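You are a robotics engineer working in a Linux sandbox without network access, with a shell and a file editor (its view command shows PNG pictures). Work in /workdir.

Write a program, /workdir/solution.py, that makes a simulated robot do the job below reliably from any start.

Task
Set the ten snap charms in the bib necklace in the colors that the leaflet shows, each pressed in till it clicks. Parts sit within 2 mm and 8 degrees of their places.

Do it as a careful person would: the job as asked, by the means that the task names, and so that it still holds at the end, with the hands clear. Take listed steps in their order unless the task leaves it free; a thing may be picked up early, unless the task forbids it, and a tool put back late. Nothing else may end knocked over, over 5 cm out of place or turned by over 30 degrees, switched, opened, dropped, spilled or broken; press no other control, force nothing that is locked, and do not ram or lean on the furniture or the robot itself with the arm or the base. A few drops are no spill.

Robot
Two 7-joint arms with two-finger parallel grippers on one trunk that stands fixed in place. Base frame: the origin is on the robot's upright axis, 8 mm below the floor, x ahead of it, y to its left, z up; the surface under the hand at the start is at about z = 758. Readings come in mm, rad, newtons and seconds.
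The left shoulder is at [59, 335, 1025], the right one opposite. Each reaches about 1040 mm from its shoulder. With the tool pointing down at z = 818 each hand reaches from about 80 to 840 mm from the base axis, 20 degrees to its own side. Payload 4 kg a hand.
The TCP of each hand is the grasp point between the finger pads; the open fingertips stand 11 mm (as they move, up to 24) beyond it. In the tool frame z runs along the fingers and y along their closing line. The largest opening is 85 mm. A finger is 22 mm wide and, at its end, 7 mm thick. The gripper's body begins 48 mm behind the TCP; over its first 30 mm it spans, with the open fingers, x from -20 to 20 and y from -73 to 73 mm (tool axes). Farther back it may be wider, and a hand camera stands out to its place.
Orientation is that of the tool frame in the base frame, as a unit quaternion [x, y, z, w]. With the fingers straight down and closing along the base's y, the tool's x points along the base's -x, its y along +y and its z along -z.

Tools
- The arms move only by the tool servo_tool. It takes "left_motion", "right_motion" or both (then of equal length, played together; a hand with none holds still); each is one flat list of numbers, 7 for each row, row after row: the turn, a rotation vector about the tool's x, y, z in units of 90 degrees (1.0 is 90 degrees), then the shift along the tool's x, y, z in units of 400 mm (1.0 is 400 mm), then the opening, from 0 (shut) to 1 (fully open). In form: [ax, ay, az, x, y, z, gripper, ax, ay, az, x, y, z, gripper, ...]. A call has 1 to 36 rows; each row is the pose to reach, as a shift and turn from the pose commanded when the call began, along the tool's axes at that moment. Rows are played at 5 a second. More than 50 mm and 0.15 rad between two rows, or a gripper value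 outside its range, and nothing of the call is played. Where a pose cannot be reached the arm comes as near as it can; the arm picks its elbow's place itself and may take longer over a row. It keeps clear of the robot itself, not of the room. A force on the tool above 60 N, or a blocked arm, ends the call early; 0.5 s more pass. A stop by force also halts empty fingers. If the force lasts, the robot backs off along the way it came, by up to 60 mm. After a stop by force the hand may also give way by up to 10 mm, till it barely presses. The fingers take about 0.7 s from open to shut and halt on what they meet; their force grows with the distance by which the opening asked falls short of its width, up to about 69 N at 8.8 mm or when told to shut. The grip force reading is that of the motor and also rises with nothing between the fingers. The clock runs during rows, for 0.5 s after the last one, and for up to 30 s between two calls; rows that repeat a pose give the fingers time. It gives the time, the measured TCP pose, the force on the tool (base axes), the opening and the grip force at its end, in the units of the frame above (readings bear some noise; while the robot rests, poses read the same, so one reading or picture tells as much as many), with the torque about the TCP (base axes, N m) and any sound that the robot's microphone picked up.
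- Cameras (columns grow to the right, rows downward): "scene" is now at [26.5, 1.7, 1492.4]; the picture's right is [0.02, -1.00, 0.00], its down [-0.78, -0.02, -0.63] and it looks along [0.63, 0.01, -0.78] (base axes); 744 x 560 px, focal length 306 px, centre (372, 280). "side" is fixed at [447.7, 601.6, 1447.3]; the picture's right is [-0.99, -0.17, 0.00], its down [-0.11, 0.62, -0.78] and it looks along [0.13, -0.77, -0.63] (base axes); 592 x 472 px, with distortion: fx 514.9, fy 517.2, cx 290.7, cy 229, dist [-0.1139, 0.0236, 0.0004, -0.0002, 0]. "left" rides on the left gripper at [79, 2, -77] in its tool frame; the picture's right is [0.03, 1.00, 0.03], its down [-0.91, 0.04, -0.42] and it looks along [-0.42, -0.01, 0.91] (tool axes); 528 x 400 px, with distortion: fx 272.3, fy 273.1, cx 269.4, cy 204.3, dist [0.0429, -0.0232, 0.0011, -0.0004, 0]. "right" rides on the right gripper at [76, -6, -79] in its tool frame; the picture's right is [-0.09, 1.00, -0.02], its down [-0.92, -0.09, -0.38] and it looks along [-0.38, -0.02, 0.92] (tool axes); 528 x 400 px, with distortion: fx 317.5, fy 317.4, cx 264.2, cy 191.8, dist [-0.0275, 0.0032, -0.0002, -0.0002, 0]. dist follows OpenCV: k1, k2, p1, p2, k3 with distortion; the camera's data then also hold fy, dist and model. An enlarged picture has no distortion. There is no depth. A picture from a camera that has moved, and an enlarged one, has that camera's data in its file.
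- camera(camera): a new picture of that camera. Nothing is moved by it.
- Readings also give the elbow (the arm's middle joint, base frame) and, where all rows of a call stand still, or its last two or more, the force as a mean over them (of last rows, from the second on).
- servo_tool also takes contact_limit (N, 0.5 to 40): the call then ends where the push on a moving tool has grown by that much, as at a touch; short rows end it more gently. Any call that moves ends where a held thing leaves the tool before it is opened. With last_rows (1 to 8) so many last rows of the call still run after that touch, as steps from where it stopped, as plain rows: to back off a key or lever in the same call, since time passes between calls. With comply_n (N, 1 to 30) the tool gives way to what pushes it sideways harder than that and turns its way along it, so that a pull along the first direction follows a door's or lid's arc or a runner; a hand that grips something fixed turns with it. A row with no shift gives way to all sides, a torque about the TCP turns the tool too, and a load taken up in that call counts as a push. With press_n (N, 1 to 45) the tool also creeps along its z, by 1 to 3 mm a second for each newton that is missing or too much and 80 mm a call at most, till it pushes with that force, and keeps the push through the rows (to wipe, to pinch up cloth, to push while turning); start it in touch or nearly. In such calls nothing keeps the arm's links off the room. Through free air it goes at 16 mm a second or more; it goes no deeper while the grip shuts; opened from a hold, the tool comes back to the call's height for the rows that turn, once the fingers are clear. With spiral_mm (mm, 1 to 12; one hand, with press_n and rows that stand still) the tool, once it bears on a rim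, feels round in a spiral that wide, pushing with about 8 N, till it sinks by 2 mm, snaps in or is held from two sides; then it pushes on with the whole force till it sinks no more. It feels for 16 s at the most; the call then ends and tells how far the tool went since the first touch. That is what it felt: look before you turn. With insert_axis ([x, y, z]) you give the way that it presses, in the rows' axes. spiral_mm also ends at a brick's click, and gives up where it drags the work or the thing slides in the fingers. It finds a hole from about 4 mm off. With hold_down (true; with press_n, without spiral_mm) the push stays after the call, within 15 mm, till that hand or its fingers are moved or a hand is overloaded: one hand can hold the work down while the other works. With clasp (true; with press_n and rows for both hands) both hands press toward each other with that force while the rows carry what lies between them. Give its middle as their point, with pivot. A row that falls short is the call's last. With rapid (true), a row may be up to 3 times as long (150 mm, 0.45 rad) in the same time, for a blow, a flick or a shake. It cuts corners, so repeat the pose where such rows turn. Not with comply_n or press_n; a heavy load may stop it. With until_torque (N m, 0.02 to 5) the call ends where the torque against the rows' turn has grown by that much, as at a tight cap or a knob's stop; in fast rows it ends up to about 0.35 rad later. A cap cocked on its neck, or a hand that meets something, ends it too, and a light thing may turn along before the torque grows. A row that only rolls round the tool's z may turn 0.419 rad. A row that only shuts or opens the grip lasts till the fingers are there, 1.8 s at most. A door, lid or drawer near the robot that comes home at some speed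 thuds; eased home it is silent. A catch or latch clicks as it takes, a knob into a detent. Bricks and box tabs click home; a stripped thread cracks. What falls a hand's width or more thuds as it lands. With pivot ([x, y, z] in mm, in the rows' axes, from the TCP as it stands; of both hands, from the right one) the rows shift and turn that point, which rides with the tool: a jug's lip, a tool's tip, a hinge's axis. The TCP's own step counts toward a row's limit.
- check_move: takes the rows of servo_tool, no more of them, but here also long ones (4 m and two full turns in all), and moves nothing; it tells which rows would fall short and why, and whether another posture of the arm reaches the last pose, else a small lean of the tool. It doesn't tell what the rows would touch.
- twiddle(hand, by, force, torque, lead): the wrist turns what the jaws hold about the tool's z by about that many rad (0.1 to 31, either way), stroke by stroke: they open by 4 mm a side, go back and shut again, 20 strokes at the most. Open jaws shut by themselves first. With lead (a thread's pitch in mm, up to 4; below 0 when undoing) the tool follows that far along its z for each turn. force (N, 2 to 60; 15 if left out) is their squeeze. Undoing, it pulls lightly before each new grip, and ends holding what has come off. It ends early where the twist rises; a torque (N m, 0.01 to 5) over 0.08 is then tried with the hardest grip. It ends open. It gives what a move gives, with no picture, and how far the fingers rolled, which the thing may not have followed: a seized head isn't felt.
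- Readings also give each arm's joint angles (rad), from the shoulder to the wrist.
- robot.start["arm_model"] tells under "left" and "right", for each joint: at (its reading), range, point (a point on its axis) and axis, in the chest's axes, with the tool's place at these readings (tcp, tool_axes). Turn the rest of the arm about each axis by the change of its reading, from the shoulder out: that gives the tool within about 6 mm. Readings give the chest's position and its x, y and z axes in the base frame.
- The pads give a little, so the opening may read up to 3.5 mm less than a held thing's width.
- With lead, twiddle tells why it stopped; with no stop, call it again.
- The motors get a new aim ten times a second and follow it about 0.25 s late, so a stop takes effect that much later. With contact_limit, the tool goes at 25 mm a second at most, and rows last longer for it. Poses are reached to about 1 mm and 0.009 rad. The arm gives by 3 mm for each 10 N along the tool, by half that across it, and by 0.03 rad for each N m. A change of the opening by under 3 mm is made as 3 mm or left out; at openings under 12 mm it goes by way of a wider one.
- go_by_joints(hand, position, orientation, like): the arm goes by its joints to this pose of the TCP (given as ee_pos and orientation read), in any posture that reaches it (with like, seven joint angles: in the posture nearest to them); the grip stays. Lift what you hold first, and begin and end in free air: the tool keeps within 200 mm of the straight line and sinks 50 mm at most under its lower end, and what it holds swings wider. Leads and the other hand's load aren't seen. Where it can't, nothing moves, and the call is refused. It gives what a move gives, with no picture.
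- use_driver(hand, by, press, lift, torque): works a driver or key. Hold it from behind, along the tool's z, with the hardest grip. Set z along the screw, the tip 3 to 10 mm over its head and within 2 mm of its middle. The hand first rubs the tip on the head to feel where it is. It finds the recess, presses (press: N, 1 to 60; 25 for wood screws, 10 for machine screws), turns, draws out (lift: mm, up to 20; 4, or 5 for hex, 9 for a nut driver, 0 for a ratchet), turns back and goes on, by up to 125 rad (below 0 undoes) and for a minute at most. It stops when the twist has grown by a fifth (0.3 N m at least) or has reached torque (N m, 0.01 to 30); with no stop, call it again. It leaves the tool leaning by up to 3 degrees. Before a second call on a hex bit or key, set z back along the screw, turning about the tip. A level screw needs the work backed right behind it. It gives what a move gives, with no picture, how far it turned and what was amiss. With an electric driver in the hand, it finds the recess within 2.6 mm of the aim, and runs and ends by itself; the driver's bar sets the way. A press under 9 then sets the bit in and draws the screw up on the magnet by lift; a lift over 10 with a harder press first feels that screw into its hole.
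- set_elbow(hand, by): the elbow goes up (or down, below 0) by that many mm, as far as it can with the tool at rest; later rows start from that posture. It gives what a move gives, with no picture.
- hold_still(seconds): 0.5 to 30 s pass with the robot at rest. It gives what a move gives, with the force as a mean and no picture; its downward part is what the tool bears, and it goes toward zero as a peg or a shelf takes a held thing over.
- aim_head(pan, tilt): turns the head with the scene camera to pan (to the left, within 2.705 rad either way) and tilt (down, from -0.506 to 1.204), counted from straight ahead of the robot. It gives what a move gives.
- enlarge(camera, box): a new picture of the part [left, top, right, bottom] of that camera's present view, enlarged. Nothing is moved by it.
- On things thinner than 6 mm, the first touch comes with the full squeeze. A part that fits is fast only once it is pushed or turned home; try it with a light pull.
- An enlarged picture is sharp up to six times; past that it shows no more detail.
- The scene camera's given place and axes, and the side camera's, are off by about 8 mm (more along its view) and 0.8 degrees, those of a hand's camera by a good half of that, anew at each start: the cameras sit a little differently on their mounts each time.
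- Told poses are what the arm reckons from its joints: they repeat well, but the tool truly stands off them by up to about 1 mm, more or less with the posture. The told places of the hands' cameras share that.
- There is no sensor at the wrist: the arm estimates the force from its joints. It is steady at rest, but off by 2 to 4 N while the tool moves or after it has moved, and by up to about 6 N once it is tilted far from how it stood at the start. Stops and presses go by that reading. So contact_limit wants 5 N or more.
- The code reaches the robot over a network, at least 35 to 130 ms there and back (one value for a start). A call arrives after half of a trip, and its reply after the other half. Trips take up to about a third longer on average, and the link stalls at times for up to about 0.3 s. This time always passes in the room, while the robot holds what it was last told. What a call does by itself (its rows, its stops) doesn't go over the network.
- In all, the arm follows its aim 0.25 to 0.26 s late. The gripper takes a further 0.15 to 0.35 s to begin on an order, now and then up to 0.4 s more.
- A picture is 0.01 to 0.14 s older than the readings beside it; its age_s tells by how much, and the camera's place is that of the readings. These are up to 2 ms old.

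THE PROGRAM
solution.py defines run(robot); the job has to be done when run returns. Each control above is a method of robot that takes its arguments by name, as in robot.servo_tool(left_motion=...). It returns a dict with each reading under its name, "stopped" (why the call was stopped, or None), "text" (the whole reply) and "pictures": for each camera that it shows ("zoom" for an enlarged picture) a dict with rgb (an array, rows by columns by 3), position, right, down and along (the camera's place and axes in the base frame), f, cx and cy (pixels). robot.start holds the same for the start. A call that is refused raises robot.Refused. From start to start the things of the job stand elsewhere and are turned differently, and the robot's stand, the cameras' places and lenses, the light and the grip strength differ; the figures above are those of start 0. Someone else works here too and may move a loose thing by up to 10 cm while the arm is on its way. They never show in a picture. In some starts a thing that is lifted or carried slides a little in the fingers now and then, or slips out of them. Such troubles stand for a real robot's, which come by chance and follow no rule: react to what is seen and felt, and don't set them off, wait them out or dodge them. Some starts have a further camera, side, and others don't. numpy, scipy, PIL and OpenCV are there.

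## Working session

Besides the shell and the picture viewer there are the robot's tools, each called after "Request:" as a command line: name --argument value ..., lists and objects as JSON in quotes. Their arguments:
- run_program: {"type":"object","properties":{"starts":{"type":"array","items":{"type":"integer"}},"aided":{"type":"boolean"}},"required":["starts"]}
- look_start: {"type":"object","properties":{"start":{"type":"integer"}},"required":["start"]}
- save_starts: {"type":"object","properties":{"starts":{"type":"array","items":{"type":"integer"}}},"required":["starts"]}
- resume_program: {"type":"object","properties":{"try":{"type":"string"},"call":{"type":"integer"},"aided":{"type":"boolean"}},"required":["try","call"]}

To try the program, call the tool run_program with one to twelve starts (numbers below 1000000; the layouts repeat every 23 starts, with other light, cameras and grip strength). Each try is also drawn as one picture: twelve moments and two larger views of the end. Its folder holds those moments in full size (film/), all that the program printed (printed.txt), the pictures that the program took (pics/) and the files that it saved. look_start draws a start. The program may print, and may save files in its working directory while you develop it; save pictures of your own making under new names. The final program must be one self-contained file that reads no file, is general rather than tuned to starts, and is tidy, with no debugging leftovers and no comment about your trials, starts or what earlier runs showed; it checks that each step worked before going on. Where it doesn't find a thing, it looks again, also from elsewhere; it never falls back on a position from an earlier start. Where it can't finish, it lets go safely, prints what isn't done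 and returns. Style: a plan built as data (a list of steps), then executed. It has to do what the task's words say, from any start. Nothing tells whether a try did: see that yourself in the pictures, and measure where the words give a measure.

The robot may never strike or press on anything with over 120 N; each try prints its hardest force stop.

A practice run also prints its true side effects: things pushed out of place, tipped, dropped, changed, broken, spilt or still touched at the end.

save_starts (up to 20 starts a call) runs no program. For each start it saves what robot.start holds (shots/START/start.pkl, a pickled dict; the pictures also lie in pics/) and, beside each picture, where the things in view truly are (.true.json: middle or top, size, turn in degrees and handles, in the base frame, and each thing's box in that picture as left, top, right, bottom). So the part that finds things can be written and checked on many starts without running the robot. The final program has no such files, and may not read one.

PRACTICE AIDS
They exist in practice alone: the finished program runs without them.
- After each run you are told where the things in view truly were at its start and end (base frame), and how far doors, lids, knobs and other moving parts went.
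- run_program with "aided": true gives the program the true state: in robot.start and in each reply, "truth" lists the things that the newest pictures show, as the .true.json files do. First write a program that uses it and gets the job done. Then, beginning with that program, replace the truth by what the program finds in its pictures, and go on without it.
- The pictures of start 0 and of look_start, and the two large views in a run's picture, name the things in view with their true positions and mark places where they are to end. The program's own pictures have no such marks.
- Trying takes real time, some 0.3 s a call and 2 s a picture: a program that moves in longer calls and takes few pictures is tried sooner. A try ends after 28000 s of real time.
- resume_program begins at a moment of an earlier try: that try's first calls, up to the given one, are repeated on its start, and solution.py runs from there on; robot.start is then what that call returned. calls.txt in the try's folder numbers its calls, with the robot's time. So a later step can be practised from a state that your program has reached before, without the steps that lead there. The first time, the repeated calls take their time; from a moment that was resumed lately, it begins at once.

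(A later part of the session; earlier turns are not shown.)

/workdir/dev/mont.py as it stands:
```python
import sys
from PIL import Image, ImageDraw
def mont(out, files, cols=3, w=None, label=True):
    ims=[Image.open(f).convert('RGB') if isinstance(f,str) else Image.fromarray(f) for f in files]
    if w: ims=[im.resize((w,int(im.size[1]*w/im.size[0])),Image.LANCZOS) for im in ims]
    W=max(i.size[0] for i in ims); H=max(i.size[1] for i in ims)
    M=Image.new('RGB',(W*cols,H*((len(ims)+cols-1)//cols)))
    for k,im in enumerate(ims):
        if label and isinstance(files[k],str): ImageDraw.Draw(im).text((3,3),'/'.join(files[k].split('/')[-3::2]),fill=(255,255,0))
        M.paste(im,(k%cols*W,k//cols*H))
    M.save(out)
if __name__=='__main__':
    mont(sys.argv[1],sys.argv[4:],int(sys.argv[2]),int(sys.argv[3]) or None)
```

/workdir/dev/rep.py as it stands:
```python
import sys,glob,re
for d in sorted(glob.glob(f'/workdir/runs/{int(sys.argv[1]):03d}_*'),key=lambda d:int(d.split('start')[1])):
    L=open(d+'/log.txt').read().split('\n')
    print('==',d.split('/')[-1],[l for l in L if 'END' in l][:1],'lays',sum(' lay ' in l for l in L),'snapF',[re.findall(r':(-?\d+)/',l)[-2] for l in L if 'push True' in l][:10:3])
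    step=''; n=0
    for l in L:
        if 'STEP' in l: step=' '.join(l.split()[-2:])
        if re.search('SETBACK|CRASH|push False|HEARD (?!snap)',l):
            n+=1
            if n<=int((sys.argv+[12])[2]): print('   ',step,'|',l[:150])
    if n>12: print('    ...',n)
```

Request:
run_program --starts '[69,80,78,93,100,104]' --aided true

```text
start 69: the program ran to its end; ended at 1004 s after 610 calls; force stops 0; side effects: none; picture: runs/032_start69/film.png
truly, at the start (base frame, mm): necklace board middle [593.0, -128.0, 770.0], turned 61.0 degrees; snap charm middle [607.0, 83.0, 780.0], turned -94.0 degrees; snap charm middle [684.0, 163.0, 765.0], turned -30.0 degrees; snap charm middle [670.0, 204.0, 765.0], turned 166.0 degrees; snap charm middle [755.0, 75.0, 765.0], turned -29.0 degrees; snap charm middle [667.0, 63.0, 778.0], turned 138.0 degrees; snap charm middle [569.0, 86.0, 780.0], turned -94.0 degrees; snap charm middle [697.0, 93.0, 778.0], turned -9.0 degrees; snap charm middle [727.0, 168.0, 765.0], turned -172.0 degrees; snap charm middle [727.0, 37.0, 765.0], turned 38.0 degrees; snap charm middle [644.0, 97.0, 778.0], turned 14.0 degrees; charm holder middle [646.0, 100.0, 767.0], turned -94.0 degrees
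truly, at the end (base frame, mm): necklace board middle [593.0, -129.0, 770.0], turned 61.0 degrees; snap charm middle [559.0, -164.0, 786.0], turned -154.0 degrees; snap charm middle [589.0, -109.0, 786.0], turned -53.0 degrees; snap charm middle [574.0, -136.0, 786.0], turned 158.0 degrees; snap charm middle [604.0, -81.0, 786.0], turned 42.0 degrees; snap charm middle [590.0, -163.0, 786.0], turned 79.0 degrees; snap charm middle [605.0, -136.0, 786.0], turned -138.0 degrees; snap charm middle [621.0, -108.0, 786.0], turned -66.0 degrees; snap charm middle [621.0, -163.0, 786.0], turned 160.0 degrees; snap charm middle [637.0, -135.0, 786.0], turned 94.0 degrees; snap charm middle [653.0, -162.0, 786.0], turned -61.0 degrees; bracelet sleeve middle [561.0, -632.0, 764.0], turned -98.0 degrees; order slip middle [671.0, 454.0, 758.0], turned -98.0 degrees; sold stamp middle [520.0, -737.0, 794.0], turned -98.0 degrees
truly, parts that move: label printer print button slides from 0 (shut) to 2 (open) mm: -0 at the start, -0 to -0 on the way, -0 at the end; label printer power button slides from 0 (shut) to 2 (open) mm: -0 at the start, -0 to -0 on the way, -0 at the end; label printer lid turns from 0 (shut) to 100 (open) degrees: -0 at the start, -0 to -0 on the way, -0 at the end; seal embosser handle turns from 0 (shut) to 18 (open) degrees: -0 at the start, -0 to -0 on the way, -0 at the end; code scanner power button slides from 0 (shut) to 2 (open) mm: -0 at the start, -0 to -0 on the way, -0 at the end
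DROP at [669.9 204.5 812.2] height 24.57617968896909
DROP at [726.8 232.  838.3] height 50.676179688969
DROP at [538.5 242.4 818.1] height 30.47617968896907
DROP at [540.4 -63.6 868.5] height 80.87617968896905
DROP at [602.2 218.9 798. ] height 10.376179688969046
DROP at [601.2 200.5 852.7] height 65.07617968896909
All ten charms have clicked into their sockets.

start 80: the program ran to its end; ended at 1315 s after 765 calls; force stops 0; side effects: none; picture: runs/032_start80/film.png
truly, at the start (base frame, mm): necklace board middle [590.0, -276.0, 771.0], turned -95.0 degrees; snap charm middle [673.0, 39.0, 766.0], turned 171.0 degrees; snap charm middle [622.0, -117.0, 766.0], turned -10.0 degrees; snap charm middle [604.0, -46.0, 778.0], turned 149.0 degrees; snap charm middle [727.0, -91.0, 778.0], turned 78.0 degrees; snap charm middle [746.0, 13.0, 766.0], turned -28.0 degrees; snap charm middle [589.0, -74.0, 778.0], turned 5.0 degrees; snap charm middle [749.0, -133.0, 778.0], turned -116.0 degrees; snap charm middle [767.0, -67.0, 778.0], turned 30.0 degrees; snap charm middle [666.0, -71.0, 778.0], turned -142.0 degrees; snap charm middle [674.0, -128.0, 766.0], turned -123.0 degrees; bead bracelet middle [752.0, 485.0, 764.0]; flower brooch middle [713.0, 391.0, 763.0], turned -12.0 degrees
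truly, at the end (base frame, mm): necklace board middle [587.0, -276.0, 771.0], turned -96.0 degrees; snap charm middle [606.0, -227.0, 788.0], turned 166.0 degrees; snap charm middle [599.0, -294.0, 788.0], turned 154.0 degrees; snap charm middle [603.0, -260.0, 788.0], turned 78.0 degrees; snap charm middle [596.0, -327.0, 788.0], turned 53.0 degrees; snap charm middle [569.0, -308.0, 788.0], turned -92.0 degrees; snap charm middle [572.0, -274.0, 788.0], turned -135.0 degrees; snap charm middle [576.0, -241.0, 788.0], turned -107.0 degrees; snap charm middle [541.0, -288.0, 788.0], turned -4.0 degrees; snap charm middle [545.0, -254.0, 788.0], turned -129.0 degrees; snap charm middle [514.0, -268.0, 788.0], turned -74.0 degrees
truly, parts that move: label printer print button slides from 0 (shut) to 2 (open) mm: -0 at the start, -0 to -0 on the way, -0 at the end; label printer power button slides from 0 (shut) to 2 (open) mm: -0 at the start, -0 to -0 on the way, -0 at the end; code scanner power button slides from 0 (shut) to 2 (open) mm: -0 at the start, -0 to -0 on the way, -0 at the end; seal embosser handle turns from 0 (shut) to 18 (open) degrees: -0 at the start, -0 to -0 on the way, -0 at the end; label printer lid turns from 0 (shut) to 100 (open) degrees: -0 at the start, -0 to -0 on the way, -0 at the end; impulse sealer jaw turns from 0 (shut) to 24 (open) degrees: -0 at the start, -0 to -0 on the way, -0 at the end
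DROP at [ 563.8 -234.2  871.7] height 82.3772125027084
DROP at [ 630.8 -152.6  850.1] height 60.77721250270838
DROP at [ 587.  -204.2  851.8] height 62.47721250270831
DROP at [ 605.1 -294.8  835.2] height 45.8772125027084
DROP at [ 579.9 -270.2  845.2] height 55.8772125027084
DROP at [587.9 -67.7 855.8] height 66.47721250270831
All ten charms have clicked into their sockets.

start 78: the program ran to its end; ended at 1517 s after 898 calls; force stops 0; side effects: none; picture: runs/032_start78/film.png
truly, at the start (base frame, mm): necklace board middle [617.0, -178.0, 760.0], turned -112.0 degrees; snap charm middle [602.0, 142.0, 755.0], turned 66.0 degrees; snap charm middle [698.0, 63.0, 767.0], turned -95.0 degrees; snap charm middle [575.0, 76.0, 767.0], turned 126.0 degrees; snap charm middle [692.0, 190.0, 755.0], turned -176.0 degrees; snap charm middle [604.0, 61.0, 768.0], turned -85.0 degrees; snap charm middle [623.0, 99.0, 767.0], turned 169.0 degrees; snap charm middle [562.0, 194.0, 756.0], turned -4.0 degrees; snap charm middle [681.0, 154.0, 755.0], turned 47.0 degrees; snap charm middle [776.0, 168.0, 755.0], turned -48.0 degrees; snap charm middle [643.0, 64.0, 768.0], turned -85.0 degrees; charm holder middle [641.0, 85.0, 756.0], turned -85.0 degrees; order slip middle [573.0, 430.0, 747.0], turned -85.0 degrees; hang tag middle [699.0, 420.0, 747.0], turned -80.0 degrees; leaflet middle [899.0, -248.0, 941.0], turned -85.0 degrees; flower brooch middle [559.0, 539.0, 751.0], turned -175.0 degrees
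truly, at the end (base frame, mm): necklace board middle [617.0, -178.0, 760.0], turned -112.0 degrees; snap charm middle [610.0, -231.0, 778.0], turned 149.0 degrees; snap charm middle [637.0, -167.0, 778.0], turned -70.0 degrees; snap charm middle [623.0, -199.0, 778.0], turned 74.0 degrees; snap charm middle [650.0, -135.0, 778.0], turned 118.0 degrees; snap charm middle [616.0, -140.0, 778.0], turned -46.0 degrees; snap charm middle [602.0, -172.0, 778.0], turned -145.0 degrees; snap charm middle [589.0, -203.0, 778.0], turned -163.0 degrees; snap charm middle [582.0, -144.0, 778.0], turned -1.0 degrees; snap charm middle [568.0, -176.0, 778.0], turned 53.0 degrees; snap charm middle [547.0, -149.0, 778.0], turned -105.0 degrees; order slip middle [573.0, 430.0, 747.0], turned -85.0 degrees; flower brooch middle [559.0, 539.0, 751.0], turned -175.0 degrees; bead bracelet middle [571.0, 641.0, 753.0]
truly, parts that move: label printer print button slides from 0 (shut) to 2 (open) mm: -0 at the start, -0 to -0 on the way, -0 at the end; label printer power button slides from 0 (shut) to 2 (open) mm: -0 at the start, -0 to -0 on the way, -0 at the end; label printer lid turns from 0 (shut) to 100 (open) degrees: -0 at the start, -0 to -0 on the way, -0 at the end; seal embosser handle turns from 0 (shut) to 18 (open) degrees: -0 at the start, -0 to -0 on the way, -0 at the end; code scanner power button slides from 0 (shut) to 2 (open) mm: -0 at the start, -0 to -0 on the way, -0 at the end
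DROP at [ 606.3 -148.5  879.1] height 102.73962396088928
DROP at [604.1  61.3 813.7] height 37.33962396088941
DROP at [ 538.4 -121.5  845.4] height 69.03962396088934
DROP at [ 616.2 -139.5  808.2] height 31.839623960889412
DROP at [623.3  99.1 847.2] height 70.83962396088941
DROP at [593.3 -57.4 839.2] height 62.83962396088941
All ten charms have clicked into their sockets.

start 93: the program ran to its end; ended at 1251 s after 772 calls; force stops 0; side effects: none; picture: runs/032_start93/film.png
truly, at the start (base frame, mm): necklace board middle [554.0, -118.0, 761.0], turned -84.0 degrees; snap charm middle [631.0, 99.0, 770.0], turned -87.0 degrees; snap charm middle [656.0, 234.0, 755.0], turned -10.0 degrees; snap charm middle [675.0, 84.0, 768.0], turned -27.0 degrees; snap charm middle [637.0, 192.0, 755.0], turned -13.0 degrees; snap charm middle [531.0, 106.0, 768.0], turned -162.0 degrees; snap charm middle [499.0, 72.0, 768.0], turned 61.0 degrees; snap charm middle [506.0, 132.0, 770.0], turned -87.0 degrees; snap charm middle [590.0, 176.0, 755.0], turned -106.0 degrees; snap charm middle [547.0, 134.0, 770.0], turned -87.0 degrees; snap charm middle [643.0, 62.0, 755.0], turned 175.0 degrees; charm holder middle [589.0, 116.0, 757.0], turned -87.0 degrees; order slip middle [551.0, 467.0, 748.0], turned -91.0 degrees; hang tag middle [676.0, 444.0, 748.0], turned -86.0 degrees; leaflet middle [796.0, -244.0, 942.0], turned -93.0 degrees; code scanner power button middle [879.0, 168.0, 1012.0], slid to -0.0 (shut 0.0, open 2.0)
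truly, at the end (base frame, mm): necklace board middle [554.0, -118.0, 761.0], turned -84.0 degrees; snap charm middle [563.0, -65.0, 779.0], turned -92.0 degrees; snap charm middle [570.0, -134.0, 779.0], turned -38.0 degrees; snap charm middle [567.0, -99.0, 779.0], turned 144.0 degrees; snap charm middle [574.0, -168.0, 779.0], turned -32.0 degrees; snap charm middle [542.0, -154.0, 779.0], turned -100.0 degrees; snap charm middle [539.0, -119.0, 779.0], turned -122.0 degrees; snap charm middle [535.0, -85.0, 779.0], turned -156.0 degrees; snap charm middle [510.0, -140.0, 779.0], turned 164.0 degrees; snap charm middle [507.0, -105.0, 779.0], turned -39.0 degrees; snap charm middle [479.0, -125.0, 779.0], turned -102.0 degrees; order slip middle [551.0, 467.0, 748.0], turned -91.0 degrees; flower brooch middle [549.0, 577.0, 752.0], turned 179.0 degrees; bracelet sleeve middle [575.0, -624.0, 754.0], turned -91.0 degrees; hang tag middle [676.0, 444.0, 748.0], turned -86.0 degrees
truly, parts that move: code scanner power button slides from 0 (shut) to 2 (open) mm: -0 at the start, -0 to -0 on the way, -0 at the end; label printer print button slides from 0 (shut) to 2 (open) mm: -0 at the start, -0 to -0 on the way, -0 at the end; label printer power button slides from 0 (shut) to 2 (open) mm: -0 at the start, -0 to -0 on the way, -0 at the end; seal embosser handle turns from 0 (shut) to 18 (open) degrees: -0 at the start, -0 to -0 on the way, -0 at the end; label printer lid turns from 0 (shut) to 100 (open) degrees: -0 at the start, -0 to -0 on the way, -0 at the end
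DROP at [555.4 -88.8 828.6] height 51.028406745004304
DROP at [ 461.  -341.2  782.2] height 4.628406745004327
DROP at [603.  242.5 814.6] height 37.028406745004304
DROP at [ 570.  -133.8  814.6] height 37.028406745004304
DROP at [530.9 106.  807.9] height 30.32840674500426
DROP at [ 533.5 -116.8  826.4] height 48.82840674500426
All ten charms have clicked into their sockets.

start 100: the program ran to its end; ended at 1250 s after 726 calls; force stops 0; side effects: none; picture: runs/032_start100/film.png
truly, at the start (base frame, mm): necklace board middle [591.0, 37.0, 771.0], turned 96.0 degrees; snap charm middle [610.0, 206.0, 777.0], turned 91.0 degrees; snap charm middle [555.0, 168.0, 777.0], turned -125.0 degrees; snap charm middle [488.0, 212.0, 777.0], turned -72.0 degrees; snap charm middle [631.0, 313.0, 765.0], turned 56.0 degrees; snap charm middle [643.0, 238.0, 776.0], turned 171.0 degrees; snap charm middle [502.0, 171.0, 777.0], turned -72.0 degrees; snap charm middle [663.0, 205.0, 776.0], turned 72.0 degrees; snap charm middle [566.0, 285.0, 765.0], turned 76.0 degrees; snap charm middle [553.0, 336.0, 765.0], turned -135.0 degrees; snap charm middle [574.0, 194.0, 777.0], turned -72.0 degrees; charm holder middle [567.0, 215.0, 765.0], turned -72.0 degrees; code scanner power button middle [863.0, 330.0, 1021.0], slid to -0.0 (shut 0.0, open 2.0); order slip middle [489.0, 569.0, 757.0], turned -82.0 degrees
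truly, at the end (base frame, mm): necklace board middle [590.0, 36.0, 771.0], turned 96.0 degrees; snap charm middle [570.0, 88.0, 789.0], turned -67.0 degrees; snap charm middle [574.0, 53.0, 789.0], turned -84.0 degrees; snap charm middle [578.0, 17.0, 789.0], turned -85.0 degrees; snap charm middle [582.0, -18.0, 789.0], turned -16.0 degrees; snap charm middle [603.0, 74.0, 789.0], turned -163.0 degrees; snap charm middle [607.0, 38.0, 789.0], turned -87.0 degrees; snap charm middle [610.0, 3.0, 789.0], turned 63.0 degrees; snap charm middle [635.0, 59.0, 789.0], turned 31.0 degrees; snap charm middle [639.0, 24.0, 789.0], turned -98.0 degrees; snap charm middle [668.0, 45.0, 789.0], turned -103.0 degrees; order slip middle [489.0, 569.0, 757.0], turned -82.0 degrees; flower brooch middle [468.0, 677.0, 761.0], turned 8.0 degrees; charm holder middle [566.0, 215.0, 765.0], turned -72.0 degrees; hang tag middle [616.0, 567.0, 757.0], turned -77.0 degrees; bracelet sleeve middle [697.0, -503.0, 763.0], turned -82.0 degrees
truly, parts that move: code scanner power button slides from 0 (shut) to 2 (open) mm: -0 at the start, -0 to -0 on the way, -0 at the end; label printer print button slides from 0 (shut) to 2 (open) mm: -0 at the start, -0 to -0 on the way, -0 at the end; label printer power button slides from 0 (shut) to 2 (open) mm: -0 at the start, -0 to -0 on the way, -0 at the end; label printer lid turns from 0 (shut) to 100 (open) degrees: -0 at the start, -0 to -0 on the way, -0 at the end; seal embosser handle turns from 0 (shut) to 18 (open) degrees: -0 at the start, -0 to -0 on the way, -0 at the end; impulse sealer jaw turns from 0 (shut) to 24 (open) degrees: -0 at the start, -0 to -0 on the way, -0 at the end
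DROP at [610.1 205.5 820.1] height 33.541311078339504
DROP at [555.1 168.3 860.6] height 74.04131107833962
DROP at [ 599.6 -135.4  804.1] height 17.541311078339618
DROP at [ 598.5 -136.   812.7] height 26.14131107833964
DROP at [553.  -14.2 880.2] height 93.64131107833964
DROP at [510.2   5.2 817. ] height 30.441311078339595
All ten charms have clicked into their sockets.

start 104: the program ran to its end; ended at 1116 s after 661 calls; force stops 0; side effects: none; picture: runs/032_start104/film.png
truly, at the start (base frame, mm): necklace board middle [628.0, -127.0, 772.0], turned -93.0 degrees; snap charm middle [713.0, 200.0, 767.0], turned 9.0 degrees; snap charm middle [674.0, 83.0, 781.0], turned -108.0 degrees; snap charm middle [687.0, 146.0, 779.0], turned -89.0 degrees; snap charm middle [624.0, 212.0, 767.0], turned 170.0 degrees; snap charm middle [603.0, 106.0, 781.0], turned -108.0 degrees; snap charm middle [724.0, 84.0, 779.0], turned 43.0 degrees; snap charm middle [582.0, 160.0, 781.0], turned -108.0 degrees; snap charm middle [742.0, 182.0, 767.0], turned 160.0 degrees; snap charm middle [636.0, 35.0, 767.0], turned 14.0 degrees; snap charm middle [639.0, 94.0, 781.0], turned -108.0 degrees; leaflet middle [841.0, -278.0, 954.0], turned -94.0 degrees; charm holder middle [646.0, 115.0, 768.0], turned -108.0 degrees; label printer print button middle [866.0, -81.0, 847.0], slid to -0.0 (shut 0.0, open 2.0); label printer power button middle [870.0, -13.0, 847.0], slid to -0.0 (shut 0.0, open 2.0)
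truly, at the end (base frame, mm): necklace board middle [626.0, -127.0, 772.0], turned -93.0 degrees; snap charm middle [637.0, -178.0, 789.0], turned -16.0 degrees; snap charm middle [641.0, -111.0, 789.0], turned -109.0 degrees; snap charm middle [639.0, -145.0, 789.0], turned -88.0 degrees; snap charm middle [642.0, -78.0, 789.0], turned 72.0 degrees; snap charm middle [613.0, -93.0, 789.0], turned -108.0 degrees; snap charm middle [611.0, -126.0, 789.0], turned -44.0 degrees; snap charm middle [609.0, -159.0, 789.0], turned 176.0 degrees; snap charm middle [581.0, -141.0, 789.0], turned 179.0 degrees; snap charm middle [583.0, -108.0, 789.0], turned 21.0 degrees; snap charm middle [554.0, -123.0, 789.0], turned -98.0 degrees; order slip middle [622.0, 442.0, 760.0], turned -93.0 degrees; flower brooch middle [624.0, 552.0, 764.0], turned 177.0 degrees; bracelet sleeve middle [609.0, -649.0, 766.0], turned -93.0 degrees
truly, parts that move: label printer print button slides from 0 (shut) to 2 (open) mm: -0 at the start, -0 to -0 on the way, -0 at the end; label printer power button slides from 0 (shut) to 2 (open) mm: -0 at the start, -0 to -0 on the way, -0 at the end; seal embosser handle turns from 0 (shut) to 18 (open) degrees: -0 at the start, -0 to -0 on the way, -0 at the end; code scanner power button slides from 0 (shut) to 2 (open) mm: -0 at the start, -0 to -0 on the way, -0 at the end; label printer lid turns from 0 (shut) to 100 (open) degrees: -0 at the start, -0 to -0 on the way, -0 at the end
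DROP at [713.5 199.7 819.8] height 30.14476440183023
DROP at [605.9 -52.7 890.5] height 100.84476440183028
DROP at [615.8 -90.5 850.6] height 60.9447644018303
DROP at [612.  -92.3 836.8] height 47.14476440183023
DROP at [ 558.1 -230.6  827.2] height 37.54476440183032
DROP at [ 550.4 -252.3  794.7] height 5.044764401830321
All ten charms have clicked into their sockets.
```

```bash
cd /workdir && ls runs | tail -7 && python dev/rep.py 32 30 | grep -v "slipped out" | cut -c1-170; grep -c CRASH runs/032*/log.txt; grep -h TRUE runs/032*/log.txt | cut -c1-140
```

```text
031_start69
032_start100
032_start104
032_start69
032_start78
032_start80
032_start93
== 032_start69 [' 610  1002 END empty [] cpu 140 pics 165'] lays 3 snapF ['14', '16', '20', '18']
    2 purple |  116   194 SETBACK the charm is no longer where it was
    5 blue |  418   703 push False 0.1/0.5:4/2 0.1/0.4:7/0 -0.0/0.4:11/1 -0.0/0.3:15/0 -0.1/0.3:19/1 0.1/0.5:23/0 0.1/0.6:27/1 0.4/0.4:2/1
== 032_start78 [' 898  1515 END empty [] cpu 237 pics 264'] lays 6 snapF ['14', '15', '18', '19']
    6 red |  370   608 SETBACK the charm has another colour
    6 red |  419   692 SETBACK the charm has another colour
    6 red |  469   798 SETBACK no charm is where one was seen
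    6 red |  555   948 push False 0.0/0.5:4/2 -0.1/0.3:10/1 -0.1/0.2:16/1 -0.2/0.3:22/1 -0.2/0.4:28/1 0.0/0.3:2/1
    6 red |  572   972 push False 0.5/0.9:5/1 0.4/0.6:11/0 0.4/0.4:18/0 0.3/0.5:24/1 0.2/0.7:30/0 0.2/0.8:36/1 0.3/1.1:41/2 0.2/1.3:48/1 0.7/1.5:5/0
    6 red |  593  1002 SETBACK the charm did not click
    6 red |  634  1084 SETBACK no charm is where one was seen
== 032_start80 [' 765  1313 END empty [] cpu 261 pics 229'] lays 4 snapF ['17', '14', '16', '18']
    3 teal |  176   298 SETBACK the charm is no longer where it was
    3 teal |  362   615 SETBACK the charm has another colour
    3 teal |  388   658 SETBACK no charm is where one was seen
== 032_start93 [' 772  1249 END empty [] cpu 193 pics 198'] lays 3 snapF ['17', '17', '18', '16']
    the necklace |   22    39 SETBACK the sockets are not where they were
    the necklace |   40    68 SETBACK the sockets are not where they were
    the necklace |   57    93 SETBACK the arm fell short of a pose
    the necklace |   74   113 SETBACK the arm fell short of a pose
    2 pink |  215   338 SETBACK the hand met something: stopped in row 2 (right hand): the force on the tool changed by as much as was asked; the commanded pose no
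    6 yellow |  495   795 SETBACK no charm is where one was seen
    6 yellow |  513   827 SETBACK no charm is where one was seen
    6 yellow |  531   862 SETBACK no charm is where one was seen
    ... 13
== 032_start100 [' 726  1247 END empty [] cpu 185 pics 202'] lays 5 snapF ['17', '13', '18', '18']
    3 teal |  257   445 SETBACK the charm is no longer where it was
    4 blue |  428   756 SETBACK no charm is where one was seen
== 032_start104 [' 661  1112 END empty [] cpu 193 pics 171'] lays 4 snapF ['17', '15', '16', '18']
    9 pink |  556   961 SETBACK the arm fell short of a pose
runs/032_start100/log.txt:0
runs/032_start104/log.txt:0
runs/032_start69/log.txt:0
runs/032_start78/log.txt:0
runs/032_start80/log.txt:0
runs/032_start93/log.txt:0
 726  1247 TRUE 2.6/4.6/0 2.7/4.6/0 3.1/4.6/0 3.3/4.6/0 2.7/4.6/0 3.2/4.6/0 2.4/4.6/0 2.2/4.6/0 2.4/4.6/0 2.4/4.6/0
 661  1112 TRUE 4.3/3.5/0 4.5/3.5/0 4.4/3.5/0 3.6/3.5/0 4.1/3.5/0 4.0/3.5/0 3.9/3.5/0 3.5/3.5/0 3.6/3.5/0 4.2/3.5/0
 610  1002 TRUE 4.8/3.8/0 4.3/3.8/0 4.5/3.8/0 4.0/3.8/0 4.3/3.8/0 4.1/3.8/0 4.8/3.8/0 4.0/3.8/0 4.6/3.8/0 4.4/3.8/0
 898  1515 TRUE 1.3/4.8/0 2.1/4.8/0 1.2/4.8/0 2.1/4.8/0 2.2/4.8/0 1.4/4.8/0 1.0/4.8/0 2.1/4.8/0 1.1/4.8/0 1.2/4.8/0
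 765  1313 TRUE 3.6/2.4/0 4.0/2.4/0 4.2/2.4/0 4.5/2.4/0 4.9/2.4/0 4.1/2.4/0 4.6/2.4/0 4.1/2.4/0 4.3/2.4/0 4.3/2.4/0
 772  1249 TRUE 0.2/4.3/0 0.5/4.3/0 1.0/4.3/0 1.3/4.3/0 0.8/4.3/0 1.4/4.3/0 0.6/4.3/0 0.4/4.3/0 1.0/4.3/0 1.3/4.3/0
```

```bash
cd /workdir && sed -n '95,300p' parts/c_vision.py
```

```text
    return felt.mean() / felt


def desk_tint(pictures, centre, half):
    samples = [picture.sample(grid(centre, half, 5)) for picture in pictures]
    tints = shades(np.concatenate([values[seen] for values, seen in samples]))[:, :2]
    return np.median(tints[norm(tints) >= min(0.12, norm(tints).max())], axis=0)


# ---------------------------------------------------------------- fitting outlines

class Evidence:
    """A layer that is +1 on a thing and -1 beside it; sums it inside many outlines at once."""

    def __init__(self, layer):
        self.sums = (np.cumsum(layer, axis=1) - layer / 2).astype(np.float32)

    def inside(self, outlines):
        ahead = np.roll(outlines, -1, axis=1)
        middle, rise = (outlines + ahead) / 2, (ahead - outlines)[..., 1]
        sense = np.sign(np.sum(middle[..., 0] * rise, 1))
        return sense * np.sum(rise * read_at(self.sums, middle, cv2.BORDER_REPLICATE), 1)


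def climb(score, starts, steps, rounds):
    """Hill-climbs from each start; gives the ends and their scores, best first."""
    now = np.array(starts, float)
    moves = np.vstack([np.zeros(len(steps)), np.diag(steps), -np.diag(steps)])
    size, every = np.ones(len(now)), np.arange(len(now))
    for _ in range(rounds):
        tries = now[:, None] + size[:, None, None] * moves
        values = score(tries.reshape(-1, len(steps))).reshape(len(now), -1)
        gains = np.maximum(values - values[:, :1], 0)
        blend = now + size[:, None] * (gains / np.maximum(gains.max(1, keepdims=True), 1e-12)) @ moves
        tries, values = np.concatenate([tries, blend[:, None]], 1), np.column_stack([values, score(blend)])
        best = values.argmax(1)
        now, size = tries[every, best], np.where(best == 0, size / 2, size)
    order = np.argsort(-values.max(1))
    return now[order], values.max(1)[order]


# ---------------------------------------------------------------- the board and the holder

def find_board(picture, centre, half, scale, yaws):
    """The grey rectangle with the necklace's figure on it, to about a centimetre; None if there is none."""
    points = grid(centre, half, 3)
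    rgb, seen = picture.sample(points, blur(picture.rgb, 0.7))
    grey = np.clip(rgb.mean(-1), 0, 255)
    felt = (seen & (norm(shades(rgb)[..., :2]) < 0.14) & (grey < 0.75 * np.percentile(grey, 99))
            & (grey < 1.25 * morph(grey, cv2.MORPH_OPEN, 9))).astype(np.float32)
    patch = grid(np.zeros(3), 180, 3) / scale
    edge = box_distance(patch[..., :2] - BOARD_MIDDLE, BOARD_HALF)
    chain = np.where(patch[..., 1] > 35, np.abs(norm((patch[..., :2] - [0, 53]) / [63, 53]) - 1) * 58, 99)
    metal = np.minimum(norm(patch[..., None, :] - LATTICE).min(-1) - 12, chain - 4)
    parts = ((edge < -4) & (metal > 5), 1.0), (metal < 0, -0.5), ((edge > 8) & (edge < 25), -0.5)
    figure = sum(weight * part / part.sum() for part, weight in parts).astype(np.float32)
    best, found = 0.35, None
    for yaw in yaws:
        spin = cv2.getRotationMatrix2D((len(figure) // 2,) * 2, -yaw, 1)
        match = cv2.filter2D(felt, -1, cv2.warpAffine(figure, spin, figure.shape), borderType=cv2.BORDER_CONSTANT)
        _, value, _, (column, row) = cv2.minMaxLoc(match)
        if value > best:
            best, found = value, Board(points[row, column], float(yaw), scale)
    return found


def spot_sockets(picture, board, half=110):
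    """Middles of the empty sockets in view (bright discs with a dark hole), on the board's level."""
    step = 0.4
    points = grid(board.holes.mean(0), half, step)
    grey, seen = picture.sample(points, np.log(blur(picture.rgb.mean(-1), 0.6) + 25))
    matt = cv2.morphologyEx(grey, cv2.MORPH_OPEN, cv2.getStructuringElement(cv2.MORPH_ELLIPSE, (7, 7)))
    radius = norm(grid(np.zeros(3), 12.8 * board.scale, step)) / board.scale
    disc = np.interp(radius, [2.2, 3.4, 10.0, 11.4], [-1.0, 1.0, 1.0, 0.4]).astype(np.float32)
    match = np.nan_to_num(cv2.matchTemplate(matt, disc, cv2.TM_CCOEFF_NORMED, mask=np.float32(radius < 12.8)),
                          posinf=0, neginf=0)
    match = np.pad(match, len(disc) // 2) * morph(seen, cv2.MORPH_ERODE, len(disc) - 4)
    peaks = (match > 0.68) & (match == cv2.dilate(match, np.ones(disc.shape, np.uint8)))
    found = []
    for row, column in np.argwhere(peaks):
        lines = match[row, column - 1:column + 2], match[row - 1:row + 2, column]
        shift = [(after - before) / (2 * (2 * top - before - after) + 1e-9) for before, top, after in lines]
        if min(line.min() for line in lines) > 0:
            found.append(points[row, column] + step * np.append(shift, 0))
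    return np.reshape(found, (-1, 3))


def name_sockets(spots, board, empty, within):
    """{socket number: spot} for the shift of the board, up to `within`, that explains most spots."""
    gaps = spots[:, None] - board.holes[empty]
    named = {}
    for shift in sorted(gaps[norm(gaps) < within], key=norm):
        pairs = {empty[k]: spots[i] for i, k in np.argwhere(norm(gaps - shift) < 12)}
        if len(pairs) > len(named):
            named = pairs
    return named


def settle_board(board, named):
    """The board, shifted and turned onto the named sockets."""
    def moved(x):
        return Board(board.centre + [x[0], x[1], 0], board.yaw + x[2], board.scale)

    def misses(x):
        return np.append((moved(x).holes[list(named)] - list(named.values())).ravel(), 0.05 * x[2])

    return moved(least_squares(misses, np.zeros(3), loss='soft_l1', f_scale=0.4).x)


def calibrate(sightings, board, doubt, board_known):
    """From (picture, points or socket numbers, pixels): the camera's error on its mount, and the board.

    `doubt` is the likely size of that error. Each picture's place may also be off by a little of its own.
    """
    def placed(x):
        return board if board_known else Board(board.centre + x[6:9], board.yaw + x[9], board.scale + x[10] / 100)

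    def misses(x):
        holes, rows = placed(x).holes, []
        for (picture, numbers, pixels), own in zip(sightings, x[11:].reshape(-1, 3)):
            picture.correct(x[:6] * doubt)
            points = holes[numbers] + 0.4 * own
            rows.append((picture.on_level(pixels, points[0, 2]) - points)[:, :2].ravel() / 0.15)
        return np.concatenate(rows + [x[:6], x[6:11] / 100, x[11:]])

    fit = least_squares(misses, np.zeros(11 + 3 * len(sightings)))
    fit = least_squares(misses, fit.x, loss='soft_l1', f_scale=2)
    return fit.x[:6] * doubt, placed(fit.x), float(np.sqrt(np.mean(fit.fun ** 2)))


def find_holder(picture, centre, half, board):
    """The white plate beside the board that the charms came on; None if there is none."""
    shade = shades(blur(picture.rgb, 0.7))
    felt = shades(typical(picture, grid(board.centre, 130, 5), board.beside(grid(board.centre, 130, 5)) < 0))
    white = ramp(norm(shade[..., :2]), 0.16, 0.06) * (shade[..., 2] > felt[2])
    points = grid(np.append(centre[:2], board.desk + PLATE_HEIGHT), half, 1)
    top, seen = picture.sample(points, white)
    plate = np.minimum(top, picture.sample(points - PLATE_HEIGHT * UP, white)[0]) * seen * (board.beside(points) > 0)
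    evidence = Evidence(2 * plate - 0.8)
    corners = np.array([[1, 1], [-1, 1], [-1, -1], [1, -1], [1, 1]])
    rim = np.concatenate([np.linspace(a, b, 40, endpoint=False) for a, b in zip(corners, corners[1:])])

    def score(x):
        flat = (rim[:, 0] * x[:, 3:4] + 1j * rim[:, 1] * x[:, 4:5]) * np.exp(1j * np.radians(x[:, 2:3]))
        return evidence.inside(x[:, None, :2] + np.stack([flat.real, flat.imag], -1))

    solid = morph(morph(plate > 0.5, cv2.MORPH_CLOSE, 9), cv2.MORPH_OPEN, 9)
    found = []
    for outline in cv2.findContours(solid, cv2.RETR_EXTERNAL, cv2.CHAIN_APPROX_SIMPLE)[0]:
        middle, sides, yaw = cv2.minAreaRect(outline)
        if 150 < max(sides) < 270 and 60 < min(sides) < 140:
            start = [*middle, yaw + 90 * (sides[1] > sides[0]), max(sides) / 2, min(sides) / 2]
            (x,), (value,) = climb(score, [start], [2, 2, 2, 2, 2], 40)
            if value > 2 * x[3] * x[4] and 1.7 < x[3] / x[4] < 3.1:
                found.append(Holder(points[0, 0] + [x[0], x[1], 0], x[2], x[3:]))
    return min(found, key=lambda holder: norm(holder.centre - board.centre), default=None)
```

```bash
cd /workdir && awk '$1<=125' runs/032_start93/log.txt | cut -c1-150; awk '$1>=200 && $1<=216' runs/032_start93/log.txt | cut -c1-150;  awk '$1>=540 && $1<=560' runs/032_start104/log.txt | cut -c1-150; ls runs/032_start93/pics/*zoom.png | head -24 | tail -18 | tr '\n' ' ' > /tmp/l; python dev/mont.py view/m.png 6 260 $(cat /tmp/l)
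```

```text
   0     0 STEP read the leaflet 
   1     9   joints left
   2    17   joints right
   5    17 survey [ 505.6 -122.3  777.9] 275.7 1.000 [551.5 105.8 764.3] bl597,178:0.98 pi614,218:0.98 pu552,163:0.97 te496,96:0.97 te474,121:0.96 pu5
   8    17 leaflet ['blue', 'pink', 'pink', 'blue', 'teal', 'yellow', 'teal', 'purple', 'purple', 'red']
   8    17 STEP measure the necklace 
  11    17 survey [ 505.6 -122.3  777.9] 275.7 1.000 [551.5 105.6 764.3] bl597,178:0.98 pi614,218:0.97 pu552,163:0.97 te497,96:0.97 te474,121:0.96 pu5
  22    39 SETBACK the sockets are not where they were
  29    48 survey [ 505.5 -122.2  777.9] 275.7 1.000 [551.6 105.9 764.3] bl597,178:0.98 te496,96:0.97 pu552,163:0.97 pi614,218:0.97 te474,121:0.96 pu5
  40    68 SETBACK the sockets are not where they were
  49    79 survey [ 505.6 -122.3  777.9] 275.7 1.000 [551.5 105.7 764.3] bl596,178:0.98 pu552,163:0.97 te496,96:0.97 pi614,218:0.97 te474,121:0.96 pu5
  57    93 SETBACK the arm fell short of a pose
  66   100 survey [ 505.6 -122.3  777.9] 275.7 1.000 [551.5 105.7 764.3] bl597,178:0.98 pu552,163:0.97 te496,96:0.97 pi614,218:0.97 te474,121:0.95 pu5
  74   113 SETBACK the arm fell short of a pose
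  79   129   joints left
  82   129 survey [ 505.6 -122.3  777.9] 275.7 1.000 [551.5 105.7 764.3] bl596,178:0.98 pi614,218:0.98 te496,96:0.97 pu552,163:0.97 te474,121:0.96 pu5
  97   151 calib 5 [-5.  -0.3  8.3 -0.  -0.  -0.2] [ 538.3 -119.2  775. ] 1.050 rms 0.40
 115   177 calib 5 [ 0.5  0.1 -7.3 -0.2  0.3  0.1] [ 538.9 -119.2  774.4] 1.046 rms 0.33
 115   177 STEP match the cameras 
 119   180 survey [ 507.7 -122.8  774.7] 275.7 1.048 [554.7 106.4 759.9] pi618,219:0.98 bl600,180:0.98 pu555,164:0.97 te499,97:0.93 te476,122:0.91 re6
 124   189 calib 2 [ 3.9 -6.1 -2.2  1.3 -0.7  0.3] [ 538.7 -119.2  774.7] 1.048 rms 0.34
 124   189 STEP set the charm in socket 1 blue
 201   316 refind [-0.2  0.1  0. ] 0.62 err [ 0.5 -0.5 -0.3] T141
 204   319   lower 0 [ 0.3 -0.   0.4]
 207   324 held False [-11.5  -0.   22.1] lam -86 w 1.0
 207   324 lay cost 5.0 lean -42 yaw -61 side 0 open 27 [ 461.4 -340.4  774.3] tilt 44
 215   338   STOP stopped in row 2 (right hand): the force on the tool changed by as much as was asked; the commanded pose now l
 215   338 SETBACK the hand met something: stopped in row 2 (right hand): the force on the tool changed by as much as was asked; the commanded pose no
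 542   931   lower 0 [-0.2  0.2  0.1]
 544   934 views ['1.7', '0.4', '0.3']
 551   950 fit left 2 pink [598.6 249.2 768.4] tilt 90 az 86 tr 0.82 tint 0.09 -0.06 err [-0.5  0.3  0.4] T90
 553   952 fit left 3 pink [598.6 249.2 768.6] tilt 89 az 86 tr 0.80 tint 0.07 -0.05 err [-0.6  0.3  0.5] T90
 553   952 grasp left False cost 9.1 lean -0 yaw 86 side -0 open 27 [-3.  -0.  19.6] clear [ 4.8 56.2]
 556   961 SETBACK the arm fell short of a pose
```

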